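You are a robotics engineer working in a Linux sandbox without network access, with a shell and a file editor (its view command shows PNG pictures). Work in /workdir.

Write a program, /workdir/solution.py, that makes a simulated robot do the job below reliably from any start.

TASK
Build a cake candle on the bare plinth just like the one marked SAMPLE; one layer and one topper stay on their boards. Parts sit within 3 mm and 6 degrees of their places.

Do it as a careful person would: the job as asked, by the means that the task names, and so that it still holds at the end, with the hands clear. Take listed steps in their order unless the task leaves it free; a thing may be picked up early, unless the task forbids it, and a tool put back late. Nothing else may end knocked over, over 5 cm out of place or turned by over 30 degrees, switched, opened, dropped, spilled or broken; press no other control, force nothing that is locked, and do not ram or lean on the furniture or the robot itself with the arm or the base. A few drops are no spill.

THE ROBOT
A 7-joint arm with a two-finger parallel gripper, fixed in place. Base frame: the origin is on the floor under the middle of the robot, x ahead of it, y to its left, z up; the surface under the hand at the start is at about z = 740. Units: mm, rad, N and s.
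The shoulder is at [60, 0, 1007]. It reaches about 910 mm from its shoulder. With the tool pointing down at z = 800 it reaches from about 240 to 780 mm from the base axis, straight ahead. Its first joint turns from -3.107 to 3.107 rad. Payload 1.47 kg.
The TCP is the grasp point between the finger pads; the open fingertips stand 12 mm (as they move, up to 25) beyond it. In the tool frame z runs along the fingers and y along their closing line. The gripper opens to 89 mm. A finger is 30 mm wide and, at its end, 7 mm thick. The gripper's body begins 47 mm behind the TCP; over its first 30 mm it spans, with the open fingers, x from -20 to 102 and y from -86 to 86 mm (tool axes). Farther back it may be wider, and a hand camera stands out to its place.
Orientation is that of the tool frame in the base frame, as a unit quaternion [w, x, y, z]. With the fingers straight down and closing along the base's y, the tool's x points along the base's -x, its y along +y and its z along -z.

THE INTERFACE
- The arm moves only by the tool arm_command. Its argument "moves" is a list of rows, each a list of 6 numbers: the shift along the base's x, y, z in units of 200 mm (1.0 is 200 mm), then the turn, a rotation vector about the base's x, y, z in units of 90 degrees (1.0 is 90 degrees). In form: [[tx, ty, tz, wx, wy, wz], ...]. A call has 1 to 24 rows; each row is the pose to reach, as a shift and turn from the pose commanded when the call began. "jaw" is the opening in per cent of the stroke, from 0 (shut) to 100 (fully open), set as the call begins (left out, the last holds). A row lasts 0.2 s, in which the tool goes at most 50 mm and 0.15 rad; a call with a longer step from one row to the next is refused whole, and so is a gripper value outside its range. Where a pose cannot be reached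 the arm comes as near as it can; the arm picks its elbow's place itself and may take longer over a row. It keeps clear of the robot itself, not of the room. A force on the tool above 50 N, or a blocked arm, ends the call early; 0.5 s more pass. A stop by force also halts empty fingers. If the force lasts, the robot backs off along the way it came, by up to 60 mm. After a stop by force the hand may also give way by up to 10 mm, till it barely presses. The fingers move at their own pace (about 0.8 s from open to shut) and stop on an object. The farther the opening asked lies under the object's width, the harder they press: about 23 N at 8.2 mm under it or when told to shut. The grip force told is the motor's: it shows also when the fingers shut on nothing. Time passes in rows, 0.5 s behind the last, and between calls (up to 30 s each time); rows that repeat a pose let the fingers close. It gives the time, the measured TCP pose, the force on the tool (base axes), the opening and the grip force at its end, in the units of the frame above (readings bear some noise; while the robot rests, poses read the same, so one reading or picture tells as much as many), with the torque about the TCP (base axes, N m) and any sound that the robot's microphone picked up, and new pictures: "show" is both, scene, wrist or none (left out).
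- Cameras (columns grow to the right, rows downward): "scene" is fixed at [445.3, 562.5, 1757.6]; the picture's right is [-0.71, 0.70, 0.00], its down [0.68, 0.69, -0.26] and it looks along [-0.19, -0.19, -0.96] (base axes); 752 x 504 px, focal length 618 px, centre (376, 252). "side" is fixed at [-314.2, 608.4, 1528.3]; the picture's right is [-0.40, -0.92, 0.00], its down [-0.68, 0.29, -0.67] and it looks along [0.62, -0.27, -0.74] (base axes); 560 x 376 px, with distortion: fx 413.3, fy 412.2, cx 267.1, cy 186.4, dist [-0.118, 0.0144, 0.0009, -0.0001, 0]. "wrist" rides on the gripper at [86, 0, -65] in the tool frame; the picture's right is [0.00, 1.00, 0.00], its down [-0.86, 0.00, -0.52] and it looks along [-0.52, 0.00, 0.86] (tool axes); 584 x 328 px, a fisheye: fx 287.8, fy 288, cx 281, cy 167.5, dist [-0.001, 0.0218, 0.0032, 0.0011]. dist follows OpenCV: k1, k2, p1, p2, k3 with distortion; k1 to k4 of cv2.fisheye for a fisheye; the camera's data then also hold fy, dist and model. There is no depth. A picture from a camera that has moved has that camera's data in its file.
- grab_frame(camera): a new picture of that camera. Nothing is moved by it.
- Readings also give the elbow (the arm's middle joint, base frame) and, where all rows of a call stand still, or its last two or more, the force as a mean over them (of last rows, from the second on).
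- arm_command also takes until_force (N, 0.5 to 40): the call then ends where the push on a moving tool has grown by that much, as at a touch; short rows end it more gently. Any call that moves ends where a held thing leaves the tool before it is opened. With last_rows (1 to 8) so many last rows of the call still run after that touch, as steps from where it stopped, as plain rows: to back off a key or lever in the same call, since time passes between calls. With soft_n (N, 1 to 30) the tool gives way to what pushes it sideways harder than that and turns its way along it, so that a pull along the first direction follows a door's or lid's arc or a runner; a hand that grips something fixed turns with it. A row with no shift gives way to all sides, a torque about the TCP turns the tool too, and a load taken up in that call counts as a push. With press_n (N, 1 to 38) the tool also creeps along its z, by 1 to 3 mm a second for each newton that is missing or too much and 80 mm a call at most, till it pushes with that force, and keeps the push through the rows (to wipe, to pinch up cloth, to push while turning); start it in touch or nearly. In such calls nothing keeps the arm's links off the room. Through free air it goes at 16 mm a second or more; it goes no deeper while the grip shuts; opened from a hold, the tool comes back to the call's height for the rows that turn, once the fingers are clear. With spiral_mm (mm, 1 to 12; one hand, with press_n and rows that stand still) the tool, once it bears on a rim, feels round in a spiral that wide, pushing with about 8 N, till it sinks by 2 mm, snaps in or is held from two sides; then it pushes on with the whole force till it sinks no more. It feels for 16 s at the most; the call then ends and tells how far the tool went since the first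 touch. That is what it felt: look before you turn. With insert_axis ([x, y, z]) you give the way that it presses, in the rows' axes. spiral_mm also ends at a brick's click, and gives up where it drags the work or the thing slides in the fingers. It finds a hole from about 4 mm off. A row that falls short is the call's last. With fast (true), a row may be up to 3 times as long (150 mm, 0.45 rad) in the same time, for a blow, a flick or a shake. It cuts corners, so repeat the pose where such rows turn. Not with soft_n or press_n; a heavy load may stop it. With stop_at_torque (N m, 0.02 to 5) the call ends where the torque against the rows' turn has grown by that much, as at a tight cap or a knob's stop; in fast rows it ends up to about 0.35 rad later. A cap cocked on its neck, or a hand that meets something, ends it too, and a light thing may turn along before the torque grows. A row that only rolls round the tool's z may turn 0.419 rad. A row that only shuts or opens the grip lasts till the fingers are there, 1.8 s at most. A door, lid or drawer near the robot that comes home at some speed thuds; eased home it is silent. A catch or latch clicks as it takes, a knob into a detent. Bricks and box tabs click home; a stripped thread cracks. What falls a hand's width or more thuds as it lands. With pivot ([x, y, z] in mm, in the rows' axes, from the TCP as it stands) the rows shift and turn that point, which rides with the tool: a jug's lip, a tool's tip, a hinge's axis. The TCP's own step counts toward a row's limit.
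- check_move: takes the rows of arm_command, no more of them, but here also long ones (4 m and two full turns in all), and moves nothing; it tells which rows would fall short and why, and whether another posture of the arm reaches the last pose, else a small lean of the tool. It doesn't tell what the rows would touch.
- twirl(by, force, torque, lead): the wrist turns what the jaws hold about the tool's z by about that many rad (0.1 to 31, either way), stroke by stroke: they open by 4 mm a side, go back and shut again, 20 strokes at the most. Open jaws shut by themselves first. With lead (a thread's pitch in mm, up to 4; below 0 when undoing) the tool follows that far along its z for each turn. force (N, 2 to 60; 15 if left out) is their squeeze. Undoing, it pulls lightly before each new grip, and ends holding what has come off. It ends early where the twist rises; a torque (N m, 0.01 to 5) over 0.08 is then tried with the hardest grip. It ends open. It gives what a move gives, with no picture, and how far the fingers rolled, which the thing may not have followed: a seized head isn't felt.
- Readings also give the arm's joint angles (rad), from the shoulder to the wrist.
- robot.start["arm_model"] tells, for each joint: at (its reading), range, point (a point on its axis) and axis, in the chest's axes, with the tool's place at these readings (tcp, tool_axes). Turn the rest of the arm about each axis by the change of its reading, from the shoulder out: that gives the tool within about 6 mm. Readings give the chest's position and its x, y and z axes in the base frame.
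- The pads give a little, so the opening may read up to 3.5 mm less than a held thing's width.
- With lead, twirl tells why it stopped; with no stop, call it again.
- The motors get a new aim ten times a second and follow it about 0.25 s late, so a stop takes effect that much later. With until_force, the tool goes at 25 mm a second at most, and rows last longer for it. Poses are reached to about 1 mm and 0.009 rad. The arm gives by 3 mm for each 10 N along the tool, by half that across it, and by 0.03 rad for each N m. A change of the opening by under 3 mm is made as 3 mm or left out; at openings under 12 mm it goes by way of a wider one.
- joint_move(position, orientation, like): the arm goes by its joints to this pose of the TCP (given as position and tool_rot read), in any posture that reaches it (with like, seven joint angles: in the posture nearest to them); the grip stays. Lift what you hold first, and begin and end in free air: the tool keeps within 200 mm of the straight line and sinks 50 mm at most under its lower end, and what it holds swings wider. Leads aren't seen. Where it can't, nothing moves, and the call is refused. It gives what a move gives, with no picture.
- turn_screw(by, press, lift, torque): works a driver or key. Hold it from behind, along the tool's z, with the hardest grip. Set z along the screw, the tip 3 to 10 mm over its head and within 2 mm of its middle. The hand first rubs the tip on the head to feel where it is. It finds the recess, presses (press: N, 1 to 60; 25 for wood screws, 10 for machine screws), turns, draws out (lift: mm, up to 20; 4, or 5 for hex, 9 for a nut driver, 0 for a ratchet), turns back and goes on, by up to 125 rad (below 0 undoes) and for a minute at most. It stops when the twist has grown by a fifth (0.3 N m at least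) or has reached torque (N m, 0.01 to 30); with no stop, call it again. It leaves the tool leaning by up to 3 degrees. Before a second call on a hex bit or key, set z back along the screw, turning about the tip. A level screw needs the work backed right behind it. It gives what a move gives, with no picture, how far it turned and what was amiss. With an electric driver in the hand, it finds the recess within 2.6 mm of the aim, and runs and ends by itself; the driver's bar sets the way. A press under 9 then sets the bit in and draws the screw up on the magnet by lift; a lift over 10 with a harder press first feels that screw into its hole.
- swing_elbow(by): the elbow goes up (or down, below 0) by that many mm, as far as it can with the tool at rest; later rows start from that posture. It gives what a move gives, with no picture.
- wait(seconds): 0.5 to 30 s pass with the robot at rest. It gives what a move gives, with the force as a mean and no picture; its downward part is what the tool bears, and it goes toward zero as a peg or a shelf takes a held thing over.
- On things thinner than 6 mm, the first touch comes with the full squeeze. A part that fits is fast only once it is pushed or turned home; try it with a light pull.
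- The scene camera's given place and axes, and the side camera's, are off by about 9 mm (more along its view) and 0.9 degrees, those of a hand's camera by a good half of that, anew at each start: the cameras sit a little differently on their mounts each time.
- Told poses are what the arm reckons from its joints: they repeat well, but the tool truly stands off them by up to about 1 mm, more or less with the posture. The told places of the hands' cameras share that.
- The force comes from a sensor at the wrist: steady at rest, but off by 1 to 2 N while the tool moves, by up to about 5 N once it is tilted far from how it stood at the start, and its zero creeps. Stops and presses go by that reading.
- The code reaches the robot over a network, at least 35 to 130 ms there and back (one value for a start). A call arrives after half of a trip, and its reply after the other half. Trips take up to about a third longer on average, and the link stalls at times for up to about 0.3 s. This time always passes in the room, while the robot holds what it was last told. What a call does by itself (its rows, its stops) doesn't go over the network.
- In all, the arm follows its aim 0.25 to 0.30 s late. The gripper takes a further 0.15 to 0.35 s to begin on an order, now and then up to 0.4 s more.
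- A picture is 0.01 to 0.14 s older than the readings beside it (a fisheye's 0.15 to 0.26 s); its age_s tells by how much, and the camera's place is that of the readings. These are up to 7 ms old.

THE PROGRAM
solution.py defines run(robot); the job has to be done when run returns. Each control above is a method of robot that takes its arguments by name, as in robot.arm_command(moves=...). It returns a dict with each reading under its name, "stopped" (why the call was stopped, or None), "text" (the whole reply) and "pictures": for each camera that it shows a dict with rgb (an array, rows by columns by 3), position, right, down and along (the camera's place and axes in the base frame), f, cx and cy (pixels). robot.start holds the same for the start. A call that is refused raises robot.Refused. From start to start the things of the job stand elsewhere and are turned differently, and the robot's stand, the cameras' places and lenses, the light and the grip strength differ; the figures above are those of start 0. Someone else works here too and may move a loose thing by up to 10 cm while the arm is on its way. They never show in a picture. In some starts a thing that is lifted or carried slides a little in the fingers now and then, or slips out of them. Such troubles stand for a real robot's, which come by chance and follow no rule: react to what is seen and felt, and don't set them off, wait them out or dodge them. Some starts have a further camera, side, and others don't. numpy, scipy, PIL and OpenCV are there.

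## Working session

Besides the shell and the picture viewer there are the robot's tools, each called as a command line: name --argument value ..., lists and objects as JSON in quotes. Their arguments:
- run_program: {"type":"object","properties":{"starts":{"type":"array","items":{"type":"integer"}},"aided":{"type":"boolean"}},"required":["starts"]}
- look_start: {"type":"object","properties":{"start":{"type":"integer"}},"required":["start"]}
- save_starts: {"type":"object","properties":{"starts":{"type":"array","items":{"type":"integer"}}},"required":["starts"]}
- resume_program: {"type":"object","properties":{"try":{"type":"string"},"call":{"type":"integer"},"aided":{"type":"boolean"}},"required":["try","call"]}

Start 0 reads:
time: 0.0
position: [261.8, 387.6, 1073.5]
tool_rot: [0.0, 0.0, 1.0, 0.0]
contact_force: [0.0, 0.0, 0.0]
moment: [0.0, 0.0, 0.0]
gripper_width: 88.8
grasp_force: 0.2
joint angles: [1.077, -0.145, 0.012, 1.894, 0.002, 1.393, -2.053]
elbow: [63.8, 8.9, 1305.0]
chest position: [0.1, -0.1, 1007.0]
chest axes: [[1.0, 0.0, 0.0], [0.0, 1.0, 0.0], [0.0, 0.0, 1.0]]
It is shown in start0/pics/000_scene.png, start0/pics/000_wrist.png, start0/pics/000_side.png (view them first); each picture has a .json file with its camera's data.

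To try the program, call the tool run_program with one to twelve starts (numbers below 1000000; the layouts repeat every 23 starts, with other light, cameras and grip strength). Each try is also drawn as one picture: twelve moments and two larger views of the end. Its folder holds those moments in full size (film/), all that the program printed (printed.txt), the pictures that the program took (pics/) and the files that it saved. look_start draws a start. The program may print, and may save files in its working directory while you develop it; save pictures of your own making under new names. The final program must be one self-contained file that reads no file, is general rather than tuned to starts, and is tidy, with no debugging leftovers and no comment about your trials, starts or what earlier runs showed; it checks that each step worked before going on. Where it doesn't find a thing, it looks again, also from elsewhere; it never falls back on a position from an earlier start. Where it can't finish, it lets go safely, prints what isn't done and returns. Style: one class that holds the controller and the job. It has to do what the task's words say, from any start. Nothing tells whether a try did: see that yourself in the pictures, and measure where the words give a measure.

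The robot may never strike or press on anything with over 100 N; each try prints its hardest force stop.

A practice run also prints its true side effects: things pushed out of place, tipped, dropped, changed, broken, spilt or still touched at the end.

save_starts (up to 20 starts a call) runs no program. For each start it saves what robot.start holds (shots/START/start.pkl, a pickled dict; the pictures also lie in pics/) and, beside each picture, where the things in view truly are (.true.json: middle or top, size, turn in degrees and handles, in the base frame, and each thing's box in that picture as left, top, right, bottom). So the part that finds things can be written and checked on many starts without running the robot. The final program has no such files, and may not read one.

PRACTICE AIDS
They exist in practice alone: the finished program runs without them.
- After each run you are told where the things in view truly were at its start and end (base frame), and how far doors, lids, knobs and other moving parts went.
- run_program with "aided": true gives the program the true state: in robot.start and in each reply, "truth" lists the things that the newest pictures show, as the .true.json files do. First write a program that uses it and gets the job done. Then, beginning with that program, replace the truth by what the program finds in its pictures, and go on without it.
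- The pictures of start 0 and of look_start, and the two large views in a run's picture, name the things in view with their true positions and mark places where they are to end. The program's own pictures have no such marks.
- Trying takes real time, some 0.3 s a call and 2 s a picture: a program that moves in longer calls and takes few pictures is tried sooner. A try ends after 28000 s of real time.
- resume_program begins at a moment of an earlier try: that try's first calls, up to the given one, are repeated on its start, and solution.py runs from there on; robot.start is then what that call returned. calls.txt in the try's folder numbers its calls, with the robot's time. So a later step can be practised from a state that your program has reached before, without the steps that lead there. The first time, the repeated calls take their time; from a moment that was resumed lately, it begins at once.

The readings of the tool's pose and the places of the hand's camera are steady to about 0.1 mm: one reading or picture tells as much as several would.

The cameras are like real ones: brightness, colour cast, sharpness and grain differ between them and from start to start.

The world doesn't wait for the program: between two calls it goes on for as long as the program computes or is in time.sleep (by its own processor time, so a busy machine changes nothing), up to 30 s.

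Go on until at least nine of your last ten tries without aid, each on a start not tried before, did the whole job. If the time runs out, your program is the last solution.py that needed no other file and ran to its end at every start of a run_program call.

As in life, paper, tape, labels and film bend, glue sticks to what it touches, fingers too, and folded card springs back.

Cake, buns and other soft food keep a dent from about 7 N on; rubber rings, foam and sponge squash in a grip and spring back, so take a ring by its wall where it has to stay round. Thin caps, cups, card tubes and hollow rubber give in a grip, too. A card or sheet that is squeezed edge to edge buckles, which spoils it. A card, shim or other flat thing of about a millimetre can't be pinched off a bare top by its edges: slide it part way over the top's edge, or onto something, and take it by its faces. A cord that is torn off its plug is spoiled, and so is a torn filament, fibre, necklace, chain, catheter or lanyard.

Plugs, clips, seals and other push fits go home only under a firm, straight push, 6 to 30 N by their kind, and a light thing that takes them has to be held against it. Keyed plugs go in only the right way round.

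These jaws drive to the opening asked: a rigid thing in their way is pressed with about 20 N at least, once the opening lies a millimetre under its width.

```bash
cd /workdir; ls -laR . | head -50; cat start0/pics/*.json; nproc; python3 -V; python3 -c "import cv2, scipy, numpy; print(cv2.__version__, scipy.__version__, numpy.__version__)"
```

```text
.:
total 16
drwxr-xr-x  4 agent agent 4096 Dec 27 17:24 .
drwxr-xr-x 22 root  root  4096 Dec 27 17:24 ..
drwxr-xr-x  2 agent agent 4096 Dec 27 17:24 pics
drwxr-xr-x  3 agent agent 4096 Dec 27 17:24 start0

./pics:
total 8
drwxr-xr-x 2 agent agent 4096 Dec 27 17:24 .
drwxr-xr-x 4 agent agent 4096 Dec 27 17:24 ..

./start0:
total 12
drwxr-xr-x 3 agent agent 4096 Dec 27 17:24 .
drwxr-xr-x 4 agent agent 4096 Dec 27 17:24 ..
drwxr-xr-x 2 agent agent 4096 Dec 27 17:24 pics

./start0/pics:
total 1232
drwxr-xr-x 2 agent agent   4096 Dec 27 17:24 .
drwxr-xr-x 3 agent agent   4096 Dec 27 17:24 ..
-rw-r--r-- 1 agent agent    196 Jan  1  1970 000_scene.json
-rw-r--r-- 1 agent agent 597291 Jan  1  1970 000_scene.png
-rw-r--r-- 1 agent agent    273 Jan  1  1970 000_side.json
-rw-r--r-- 1 agent agent 320903 Jan  1  1970 000_side.png
-rw-r--r-- 1 agent agent    269 Jan  1  1970 000_wrist.json
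-rw-r--r-- 1 agent agent 318079 Jan  1  1970 000_wrist.png
{"position": [445.3, 562.5, 1757.6], "right": [-0.7129, 0.7013, 0.0], "down": [0.6763, 0.6874, -0.2647], "along": [-0.1857, -0.1887, -0.9643], "f": 618.0, "cx": 376.0, "cy": 252.0, "age_s": 0.125}{"position": [-314.2, 608.4, 1528.3], "right": [-0.3965, -0.918, 0.0], "down": [-0.68, 0.2937, -0.6718], "along": [0.6167, -0.2663, -0.7408], "f": 413.3, "cx": 267.1, "cy": 186.4, "fy": 412.2, "dist": [-0.118, 0.0144, 0.0009, -0.0001, 0], "model": "radial", "age_s": 0.081}{"position": [175.1, 387.0, 1137.5], "right": [-0.0006, 1.0, 0.0016], "down": [0.8561, -0.0003, 0.5167], "along": [0.5167, 0.0017, -0.8561], "f": 287.8, "cx": 281.0, "cy": 167.5, "fy": 288.0, "dist": [-0.001, 0.0218, 0.0032, 0.0011], "model": "fisheye", "age_s": 0.206}2
Python 3.13.15
4.12.0 1.16.1 2.3.5
```

View /workdir/start0/pics/000_scene.png

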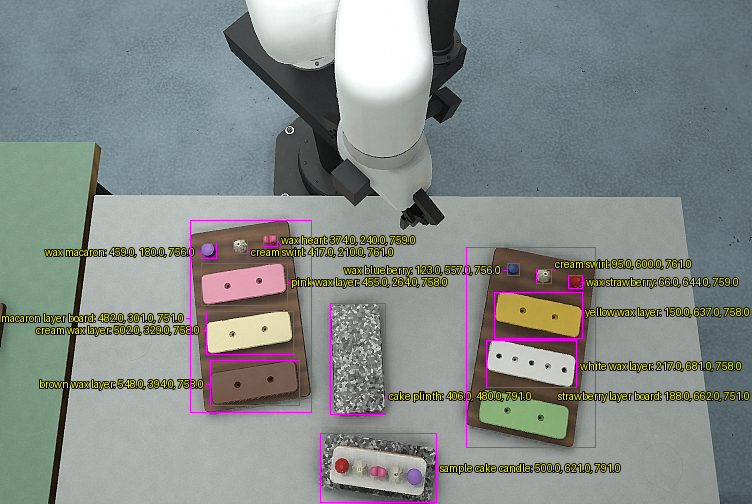

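View /workdir/start0/pics/000_wrist.png

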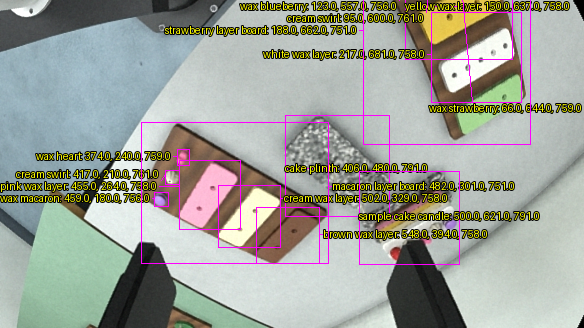

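View /workdir/start0/pics/000_side.png

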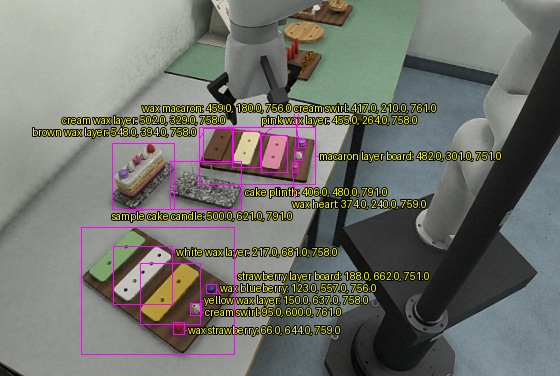

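save_starts --starts '[0,1,2,3,4,5,6,7,8,9,10,11,12,13,14,15,16,17,18,19]'

```text
shots/0: start.pkl, pics/000_scene.true.json, pics/000_wrist.true.json, pics/000_side.true.json
shots/1: start.pkl, pics/000_scene.true.json, pics/000_wrist.true.json, pics/000_side.true.json
shots/2: start.pkl, pics/000_scene.true.json, pics/000_wrist.true.json, pics/000_side.true.json
shots/3: start.pkl, pics/000_scene.true.json, pics/000_wrist.true.json, pics/000_side.true.json
shots/4: start.pkl, pics/000_scene.true.json, pics/000_wrist.true.json, pics/000_side.true.json
shots/5: start.pkl, pics/000_scene.true.json, pics/000_wrist.true.json, pics/000_side.true.json
shots/6: start.pkl, pics/000_scene.true.json, pics/000_wrist.true.json, pics/000_side.true.json
shots/7: start.pkl, pics/000_scene.true.json, pics/000_wrist.true.json, pics/000_side.true.json
shots/8: start.pkl, pics/000_scene.true.json, pics/000_wrist.true.json, pics/000_side.true.json
shots/9: start.pkl, pics/000_scene.true.json, pics/000_wrist.true.json, pics/000_side.true.json
shots/10: start.pkl, pics/000_scene.true.json, pics/000_wrist.true.json, pics/000_side.true.json
shots/11: start.pkl, pics/000_scene.true.json, pics/000_wrist.true.json, pics/000_side.true.json
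shots/12: start.pkl, pics/000_scene.true.json, pics/000_wrist.true.json, pics/000_side.true.json
shots/13: start.pkl, pics/000_scene.true.json, pics/000_wrist.true.json, pics/000_side.true.json
shots/14: start.pkl, pics/000_scene.true.json, pics/000_wrist.true.json, pics/000_side.true.json
shots/15: start.pkl, pics/000_scene.true.json, pics/000_wrist.true.json, pics/000_side.true.json
shots/16: start.pkl, pics/000_scene.true.json, pics/000_wrist.true.json, pics/000_side.true.json
shots/17: start.pkl, pics/000_scene.true.json, pics/000_wrist.true.json, pics/000_side.true.json
shots/18: start.pkl, pics/000_scene.true.json, pics/000_wrist.true.json, pics/000_side.true.json
shots/19: start.pkl, pics/000_scene.true.json, pics/000_wrist.true.json, pics/000_side.true.json
```

```bash
cd /workdir; cat shots/0/pics/000_scene.true.json; echo; ls shots/*/pics | head -20; python3 -c "
import pickle
d=pickle.load(open('shots/0/start.pkl','rb'))
for k,v in d.items():
    if k=='pictures':
        for c,p in v.items(): print(c,{a:(b.shape if hasattr(b,'shape') and b.ndim>1 else b) for a,b in p.items()})
    else: print(k,v)
"
```

```text
{"time_s": 0.0, "things": [{"name": "cake plinth", "centre": [406.0, 480.0, 791.0], "size": [172.0, 80.0, 103.0], "yaw": -131.0, "tilt": 0, "foot_top_z": [740.0, 843.0], "box": [330, 303, 385, 414]}, {"name": "brown wax layer", "centre": [548.0, 394.0, 758.0], "size": [136.0, 50.0, 12.0], "yaw": -36.0, "tilt": 0, "foot_top_z": [752.0, 764.0], "box": [210, 360, 299, 405]}, {"name": "pink wax layer", "centre": [455.0, 264.0, 758.0], "size": [136.0, 50.0, 12.0], "yaw": -36.0, "tilt": 0, "foot_top_z": [752.0, 764.0], "box": [201, 263, 287, 305]}, {"name": "yellow wax layer", "centre": [150.0, 637.0, 758.0], "size": [136.0, 50.0, 12.0], "yaw": -57.0, "tilt":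 0, "foot_top_z": [752.0, 764.0], "box": [494, 292, 582, 338]}, {"name": "cream wax layer", "centre": [502.0, 329.0, 758.0], "size": [136.0, 50.0, 12.0], "yaw": -36.0, "tilt": 0, "foot_top_z": [752.0, 764.0], "box": [206, 311, 293, 354]}, {"name": "white wax layer", "centre": [217.0, 681.0, 758.0], "size": [136.0, 50.0, 12.0], "yaw": -57.0, "tilt": 0, "foot_top_z": [752.0, 764.0], "box": [486, 340, 576, 387]}, {"name": "cream swirl", "centre": [95.0, 600.0, 761.0], "size": [22.0, 22.0, 18.0], "yaw": -57.0, "tilt": 0, "foot_top_z": [752.0, 770.0], "box": [536, 269, 551, 283]}, {"name": "cream swirl", "centre": [417.0, 210.0, 761.0], "size": [22.0, 22.0, 18.0], "yaw": -36.0, "tilt": 0, "foot_top_z": [752.0, 770.0], "box": [233, 239, 247, 253]}, {"name": "wax macaron", "centre": [459.0, 180.0, 756.0], "size": [22.0, 22.0, 27.0], "yaw": -36.0, "tilt": 0, "foot_top_z": [743.0, 770.0], "box": [201, 243, 216, 258]}, {"name": "wax heart", "centre": [374.0, 240.0, 759.0], "size": [23.0, 13.0, 32.0], "yaw": -36.0, "tilt": 0, "foot_top_z": [743.0, 775.0], "box": [263, 235, 277, 246]}, {"name": "wax strawberry", "centre": [66.0, 644.0, 759.0], "size": [21.0, 21.0, 33.0], "yaw": -57.0, "tilt": 0, "foot_top_z": [743.0, 776.0], "box": [568, 275, 582, 288]}, {"name": "wax blueberry", "centre": [123.0, 557.0, 756.0], "size": [19.0, 19.0, 26.0], "yaw": -57.0, "tilt": 0, "foot_top_z": [743.0, 769.0], "box": [507, 263, 519, 275]}, {"name": "macaron layer board", "centre": [482.0, 301.0, 751.0], "size": [168.0, 296.0, 22.0], "yaw": -36.0, "tilt": 0, "foot_top_z": [740.0, 762.0], "box": [190, 220, 311, 412]}, {"name": "strawberry layer board", "centre": [188.0, 662.0, 751.0], "size": [168.0, 296.0, 22.0], "yaw": -57.0, "tilt": 0, "foot_top_z": [740.0, 762.0], "box": [466, 247, 595, 447]}, {"name":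 "sample cake candle", "centre": [500.0, 621.0, 791.0], "size": [172.0, 80.0, 103.0], "yaw": -53.0, "tilt": 0, "foot_top_z": [740.0, 843.0], "box": [320, 433, 436, 502]}]}
shots/0/pics:
000_scene.json
000_scene.png
000_scene.true.json
000_side.json
000_side.png
000_side.true.json
000_wrist.json
000_wrist.png
000_wrist.true.json

shots/1/pics:
000_scene.json
000_scene.png
000_scene.true.json
000_side.json
000_side.png
000_side.true.json
000_wrist.json
000_wrist.png
stopped None
text time: 0.0
position: [261.8, 387.6, 1073.5]
tool_rot: [0.0, 0.0, 1.0, 0.0]
contact_force: [0.0, 0.0, 0.0]
moment: [0.0, 0.0, 0.0]
gripper_width: 88.8
grasp_force: 0.2
joint angles: [1.077, -0.145, 0.012, 1.894, 0.002, 1.393, -2.053]
elbow: [63.8, 8.9, 1305.0]
chest position: [0.1, -0.1, 1007.0]
chest axes: [[1.0, 0.0, 0.0], [0.0, 1.0, 0.0], [0.0, 0.0, 1.0]]
time 0.0
position [261.8, 387.6, 1073.5]
tool_rot [0.0, 0.0, 1.0, 0.0]
contact_force [0.0, 0.0, 0.0]
moment [0.0, 0.0, 0.0]
gripper_width 88.8
grasp_force 0.2
joint angles [1.077, -0.145, 0.012, 1.894, 0.002, 1.393, -2.053]
elbow [63.8, 8.9, 1305.0]
chest position [0.1, -0.1, 1007.0]
chest axes [[1.0, 0.0, 0.0], [0.0, 1.0, 0.0], [0.0, 0.0, 1.0]]
scene {'position': array([ 445.3,  562.5, 1757.6]), 'right': array([-0.7129,  0.7013,  0.    ]), 'down': array([ 0.6763,  0.6874, -0.2647]), 'along': array([-0.1857, -0.1887, -0.9643]), 'f': 618.0, 'cx': 376.0, 'cy': 252.0, 'age_s': 0.125, 'rgb': (504, 752, 3)}
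wrist {'position': array([ 175.1,  387. , 1137.5]), 'right': array([-6.0e-04,  1.0e+00,  1.6e-03]), 'down': array([ 8.561e-01, -3.000e-04,  5.167e-01]), 'along': array([ 0.5167,  0.0017, -0.8561]), 'f': 287.8, 'cx': 281.0, 'cy': 167.5, 'fy': 288.0, 'dist': array([-0.001 ,  0.0218,  0.0032,  0.0011]), 'model': 'fisheye', 'age_s': 0.206, 'rgb': (328, 584, 3)}
side {'position': array([-314.2,  608.4, 1528.3]), 'right': array([-0.3965, -0.918 ,  0.    ]), 'down': array([-0.68  ,  0.2937, -0.6718]), 'along': array([ 0.6167, -0.2663, -0.7408]), 'f': 413.3, 'cx': 267.1, 'cy': 186.4, 'fy': 412.2, 'dist': array([-1.18e-01,  1.44e-02,  9.00e-04, -1.00e-04,  0.00e+00]), 'model': 'radial', 'age_s': 0.081, 'rgb': (376, 560, 3)}
arm_model {'at': [1.07722, -0.14416, 0.01222, 1.89281, 0.00209, 1.39225, -2.05303], 'range': [[-3.05433, 3.05433], [-2.02458, 2.05949], [-3.05433, 3.05433], [-0.05236, 3.15905], [-3.05433, 3.05433], [-1.65806, 3.10669], [-3.05433, 3.05433]], 'point': [[60.0, 0.0, 0.0], [60.0, 0.0, 0.0], [40.1, -37.1, 290.0], [64.1, 9.0, 297.5], [226.5, 319.9, 313.2], [226.5, 319.9, 313.2], [261.8, 387.4, 216.2]], 'axis': [[0.0, 0.0, 1.0], [-0.8806, 0.4738, 0.0], [-0.068, -0.1265, 0.9896], [-0.8863, 0.4631, -0.0018], [0.456, 0.8722, -0.177], [-0.8861, 0.4634, 0.0003], [0.0, 0.0007, -1.0]], 'slides': [False, False, False, False, False, False, False], 'tcp': [261.8, 387.5, 66.4], 'tool_axes': [[-1.0, -0.0004, 0.0], [-0.0004, 1.0, 0.0007], [0.0, 0.0007, -1.0]]}
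```

save_starts --starts '[20,21,22,23,24,25,26,27,28,29,30,31,32,33,34,35,36,37,38,39]'

```text
shots/20: start.pkl, pics/000_scene.true.json, pics/000_wrist.true.json, pics/000_side.true.json
shots/21: start.pkl, pics/000_scene.true.json, pics/000_wrist.true.json, pics/000_side.true.json
shots/22: start.pkl, pics/000_scene.true.json, pics/000_wrist.true.json, pics/000_side.true.json
shots/23: start.pkl, pics/000_scene.true.json, pics/000_wrist.true.json, pics/000_side.true.json
shots/24: start.pkl, pics/000_scene.true.json, pics/000_wrist.true.json, pics/000_side.true.json
shots/25: start.pkl, pics/000_scene.true.json, pics/000_wrist.true.json, pics/000_side.true.json
shots/26: start.pkl, pics/000_scene.true.json, pics/000_wrist.true.json, pics/000_side.true.json
shots/27: start.pkl, pics/000_scene.true.json, pics/000_wrist.true.json, pics/000_side.true.json
shots/28: start.pkl, pics/000_scene.true.json, pics/000_wrist.true.json, pics/000_side.true.json
shots/29: start.pkl, pics/000_scene.true.json, pics/000_wrist.true.json, pics/000_side.true.json
shots/30: start.pkl, pics/000_scene.true.json, pics/000_wrist.true.json, pics/000_side.true.json
shots/31: start.pkl, pics/000_scene.true.json, pics/000_wrist.true.json, pics/000_side.true.json
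shots/32: start.pkl, pics/000_scene.true.json, pics/000_wrist.true.json, pics/000_side.true.json
shots/33: start.pkl, pics/000_scene.true.json, pics/000_wrist.true.json, pics/000_side.true.json
shots/34: start.pkl, pics/000_scene.true.json, pics/000_wrist.true.json, pics/000_side.true.json
shots/35: start.pkl, pics/000_scene.true.json, pics/000_wrist.true.json, pics/000_side.true.json
shots/36: start.pkl, pics/000_scene.true.json, pics/000_wrist.true.json, pics/000_side.true.json
shots/37: start.pkl, pics/000_scene.true.json, pics/000_wrist.true.json, pics/000_side.true.json
shots/38: start.pkl, pics/000_scene.true.json, pics/000_wrist.true.json, pics/000_side.true.json
shots/39: start.pkl, pics/000_scene.true.json, pics/000_wrist.true.json, pics/000_side.true.json
```

```bash
cd /workdir; mkdir -p v; cat > mont.py <<'E'
import pickle,cv2,numpy as np,sys
def mont(ims,cols,name,scale=1):
    h=max(i.shape[0] for i in ims);w=max(i.shape[1] for i in ims)
    rows=(len(ims)+cols-1)//cols
    o=np.zeros((rows*h,cols*w,3),np.uint8)
    for k,i in enumerate(ims):
        o[k//cols*h:k//cols*h+i.shape[0],k%cols*w:k%cols*w+i.shape[1]]=i
    if scale!=1:o=cv2.resize(o,None,fx=scale,fy=scale,interpolation=cv2.INTER_CUBIC if scale>1 else cv2.INTER_AREA)
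    cv2.imwrite(name,o[:,:,::-1])
E
python3 -c "
from mont import *
for g in range(4):
    ims=[]
    for s in range(g*6,g*6+6):
        d=pickle.load(open(f'shots/{s}/start.pkl','rb'))
        i=d['scene']['rgb'].copy(); cv2.putText(i,str(s),(5,25),0,1,(255,0,0),2); ims.append(i)
    mont(ims,2,f'v/sc{g}.png')
for s in range(40):
    d=pickle.load(open(f'shots/{s}/start.pkl','rb'))
    print(s,d['position'],d['tool_rot'],d['chest position'],d['scene']['position'],d['scene']['rgb'].shape,d['scene']['f'],d['wrist']['rgb'].shape,d['wrist']['f'],d['wrist'].get('model'),'side' in d)
"
```

```text
Traceback (most recent call last):
  File "<string>", line 7, in <module>
    i=d['scene']['rgb'].copy(); cv2.putText(i,str(s),(5,25),0,1,(255,0,0),2); ims.append(i)
      ~^^^^^^^^^
KeyError: 'scene'
```

View /workdir/v/sc0.png

```text
The path /workdir/v/sc0.png does not exist. Please provide a valid path.
```

```bash
cd /workdir; python3 -c "
from mont import *
for g in range(4):
    ims=[]
    for s in range(g*6,g*6+6):
        d=pickle.load(open(f'shots/{s}/start.pkl','rb'))
        i=d['pictures']['scene']['rgb'].copy(); cv2.putText(i,str(s),(5,25),0,1,(255,0,0),2); ims.append(i)
    mont(ims,2,f'v/sc{g}.png')
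for s in range(40):
    d=pickle.load(open(f'shots/{s}/start.pkl','rb'));p=d['pictures']
    print(s,d['position'],d['tool_rot'],d['chest position'],p['scene']['position'],p['scene']['rgb'].shape,p['scene']['f'],p['scene'].get('model'),p['wrist']['rgb'].shape,p['wrist']['f'],p['wrist'].get('model'),'side' in p)
"
```

```text
0 [261.8, 387.6, 1073.5] [0.0, 0.0, 1.0, 0.0] [0.1, -0.1, 1007.0] [ 445.3  562.5 1757.6] (504, 752, 3) 618.0 None (328, 584, 3) 287.8 fisheye True
1 [116.7, 424.6, 1065.4] [0.001, 0.0, 1.0, 0.0] [-0.1, 0.1, 1007.1] [ 215.2  253.6 1744.8] (504, 752, 3) 607.4 None (328, 584, 3) 287.8 fisheye True
2 [263.4, 363.7, 1068.0] [0.0, 0.0, 1.0, 0.0] [-0.0, 0.2, 1006.9] [ 181.8   20.5 1795.6] (504, 752, 3) 551.0 None (328, 584, 3) 287.8 fisheye True
3 [394.8, 248.6, 1049.3] [0.0, 0.0, 1.0, 0.001] [-0.0, 0.0, 1007.1] [ 604.3  352.8 1767.1] (504, 752, 3) 598.9 None (328, 584, 3) 287.8 fisheye True
4 [402.2, 73.0, 1121.0] [0.0, 0.0, 1.0, 0.0] [-0.0, 0.1, 1007.0] [ 270.   281.5 1808.8] (504, 752, 3) 692.4 None (328, 584, 3) 287.8 fisheye True
5 [136.9, 449.6, 1111.0] [-0.001, 0.0, 1.0, 0.0] [-0.0, 0.0, 1007.0] [ 492.2  320.1 1833.5] (504, 752, 3) 653.9 None (328, 584, 3) 287.8 fisheye True
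6 [391.0, 363.6, 1061.8] [0.0, 0.0, 1.0, 0.0] [0.0, -0.2, 1006.9] [  -9.3  381.8 1758.7] (504, 752, 3) 494.6 None (328, 584, 3) 287.8 fisheye True
7 [424.9, 216.3, 1056.2] [0.0, 0.0, 1.0, 0.0] [-0.0, -0.2, 1007.0] [ 594.3  359.2 1828.6] (504, 752, 3) 506.8 None (328, 584, 3) 287.8 fisheye True
8 [209.0, 433.7, 1078.9] [0.0, 0.0, 1.0, 0.0] [0.0, 0.0, 1007.0] [ 288.    11.1 1809.2] (504, 752, 3) 598.8 None (328, 584, 3) 287.8 fisheye True
9 [391.7, -12.3, 1086.0] [0.0, 0.0, 1.0, 0.001] [0.0, -0.0, 1006.9] [  91.5  171.8 1784. ] (504, 752, 3) 664.2 None (328, 584, 3) 287.8 fisheye True
10 [253.5, 265.6, 1049.1] [-0.001, 0.0, 1.0, -0.001] [0.0, 0.1, 1006.9] [ 640.1  328.6 1800.8] (504, 752, 3) 551.4 None (328, 584, 3) 287.8 fisheye True
11 [119.2, 362.8, 1069.4] [0.0, 0.001, 1.0, 0.0] [-0.0, -0.1, 1007.0] [  36.8  283.  1804.4] (504, 752, 3) 590.6 None (328, 584, 3) 287.8 fisheye True
12 [379.3, 97.4, 1072.5] [0.0, 0.0, 1.0, 0.0] [-0.0, -0.1, 1007.0] [ 120.8  220.8 1779.5] (504, 752, 3) 692.4 None (328, 584, 3) 287.8 fisheye True
13 [377.6, 377.3, 1091.5] [0.0, 0.001, 1.0, 0.0] [0.1, 0.1, 1007.0] [ 380.4   85.6 1822.5] (504, 752, 3) 575.0 None (328, 584, 3) 287.8 fisheye True
14 [77.7, 480.6, 1093.5] [0.0, 0.001, 1.0, 0.0] [0.1, 0.0, 1007.0] [ 291.5  157.9 1793.6] (504, 752, 3) 676.2 None (328, 584, 3) 287.8 fisheye True
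15 [447.3, 118.6, 1022.0] [0.001, 0.001, 1.0, 0.001] [-0.0, 0.1, 1007.0] [ 243.   214.8 1810.9] (504, 752, 3) 578.8 None (328, 584, 3) 287.8 fisheye True
16 [357.0, 328.5, 1110.4] [0.0, 0.0, 1.0, 0.0] [0.0, -0.1, 1007.1] [ 392.9  474.1 1794.3] (504, 752, 3) 538.6 None (328, 584, 3) 287.8 fisheye True
17 [416.5, 202.5, 1045.8] [0.0, 0.001, 1.0, 0.001] [0.1, 0.2, 1007.0] [  47.3  370.2 1744.9] (504, 752, 3) 607.7 None (328, 584, 3) 287.8 fisheye True
18 [191.4, 342.3, 1090.3] [0.0, 0.0, 1.0, 0.0] [0.2, -0.0, 1007.0] [  81.6   89.7 2085.4] (504, 752, 3) 692.4 None (328, 584, 3) 287.8 fisheye True
19 [366.6, 90.9, 1129.0] [0.0, 0.0, 1.0, 0.0] [0.0, 0.1, 1006.9] [  44.8  237.  1825.4] (504, 752, 3) 692.4 None (328, 584, 3) 287.8 fisheye True
20 [249.1, 288.3, 1054.5] [-0.001, 0.0, 1.0, 0.0] [0.1, 0.2, 1006.9] [ 289.3  442.1 1792.6] (504, 752, 3) 629.7 None (328, 584, 3) 287.8 fisheye True
21 [132.8, 449.8, 1124.8] [0.0, 0.0, 1.0, -0.001] [-0.1, -0.0, 1007.1] [  47.5  157.3 1798.6] (504, 752, 3) 682.1 None (328, 584, 3) 287.8 fisheye True
22 [423.2, 237.7, 1047.0] [0.0, 0.001, 1.0, -0.001] [-0.0, -0.1, 1007.0] [ -36.3  395.8 1775.6] (504, 752, 3) 577.6 None (328, 584, 3) 287.8 fisheye True
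23 [418.3, 323.7, 1107.8] [0.0, 0.0, 1.0, 0.0] [-0.0, -0.1, 1007.1] [ 144.5  483.1 1779. ] (504, 752, 3) 555.8 None (328, 584, 3) 287.8 fisheye True
24 [330.6, 419.2, 1120.7] [0.0, 0.0, 1.0, -0.001] [0.0, -0.0, 1007.1] [ 477.7  669.9 1750.8] (504, 752, 3) 545.6 None (328, 584, 3) 287.8 fisheye True
25 [265.6, 248.4, 1027.3] [0.0, 0.0, 1.0, 0.0] [0.0, 0.0, 1007.0] [ 516.2  487.2 1843.8] (504, 752, 3) 670.3 None (328, 584, 3) 287.8 fisheye True
26 [376.7, 269.1, 1086.8] [0.0, 0.0, 1.0, 0.0] [-0.0, -0.0, 1007.1] [ 486.7  609.7 1743.1] (504, 752, 3) 668.2 None (328, 584, 3) 287.8 fisheye True
27 [474.9, 243.8, 1080.1] [0.0, 0.0, 1.0, 0.0] [-0.0, -0.1, 1007.0] [  24.6  413.  1757. ] (504, 752, 3) 565.9 None (328, 584, 3) 287.8 fisheye True
28 [412.8, 241.0, 1027.3] [0.0, 0.0, 1.0, -0.001] [-0.0, 0.1, 1007.1] [ 534.2  468.1 1805.1] (504, 752, 3) 692.4 None (328, 584, 3) 287.8 fisheye True
29 [475.8, 242.6, 1101.5] [0.0, 0.0, 1.0, 0.0] [-0.1, 0.0, 1007.1] [  58.5  182.  1750.6] (504, 752, 3) 692.4 None (328, 584, 3) 287.8 fisheye True
30 [368.8, 386.2, 1080.2] [0.0, 0.0, 1.0, 0.0] [0.2, -0.1, 1007.1] [ 455.9  461.7 2194.2] (504, 752, 3) 692.4 None (328, 584, 3) 287.8 fisheye True
31 [173.8, 495.6, 1060.1] [0.0, 0.0, 1.0, 0.0] [0.0, -0.1, 1007.1] [ 280.7   72.2 1826.4] (504, 752, 3) 610.5 None (328, 584, 3) 287.8 fisheye True
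32 [142.3, 452.4, 1104.7] [0.0, 0.0, 1.0, 0.0] [-0.1, -0.1, 1006.9] [ 498.4  615.  1801.7] (504, 752, 3) 665.3 None (328, 584, 3) 287.8 fisheye True
33 [391.3, 18.6, 1127.7] [0.002, 0.0, 1.0, -0.001] [-0.2, 0.1, 1006.9] [ 339.2  273.7 1796.4] (504, 752, 3) 602.6 None (328, 584, 3) 287.8 fisheye True
34 [103.3, 509.6, 1095.0] [0.0, 0.0, 1.0, 0.0] [0.1, -0.0, 1007.1] [ 411.2  216.9 1852.6] (504, 752, 3) 674.3 None (328, 584, 3) 287.8 fisheye True
35 [390.6, 59.4, 1093.7] [0.0, 0.0, 1.0, 0.0] [-0.1, -0.1, 1007.1] [ 188.   267.  1806.6] (504, 752, 3) 620.0 None (328, 584, 3) 287.8 fisheye True
36 [339.3, 314.7, 1111.8] [0.001, 0.0, 1.0, 0.001] [-0.1, -0.0, 1006.9] [ 597.6  415.8 1818.9] (504, 752, 3) 603.3 None (328, 584, 3) 287.8 fisheye True
37 [424.3, 63.4, 1105.4] [0.0, 0.0, 1.0, 0.0] [0.1, -0.1, 1007.1] [ 281.7  275.  1809.9] (504, 752, 3) 621.0 None (328, 584, 3) 287.8 fisheye True
38 [-3.1, 420.5, 1101.3] [0.0, 0.0, 1.0, 0.0] [0.0, 0.1, 1007.0] [ 140.4  380.7 1811.9] (504, 752, 3) 674.8 None (328, 584, 3) 287.8 fisheye True
39 [67.2, 454.9, 1063.2] [0.0, 0.0, 1.0, 0.0] [-0.1, -0.0, 1006.9] [ 128.2  480.4 1779.6] (504, 752, 3) 463.3 None (328, 584, 3) 287.8 fisheye True
```

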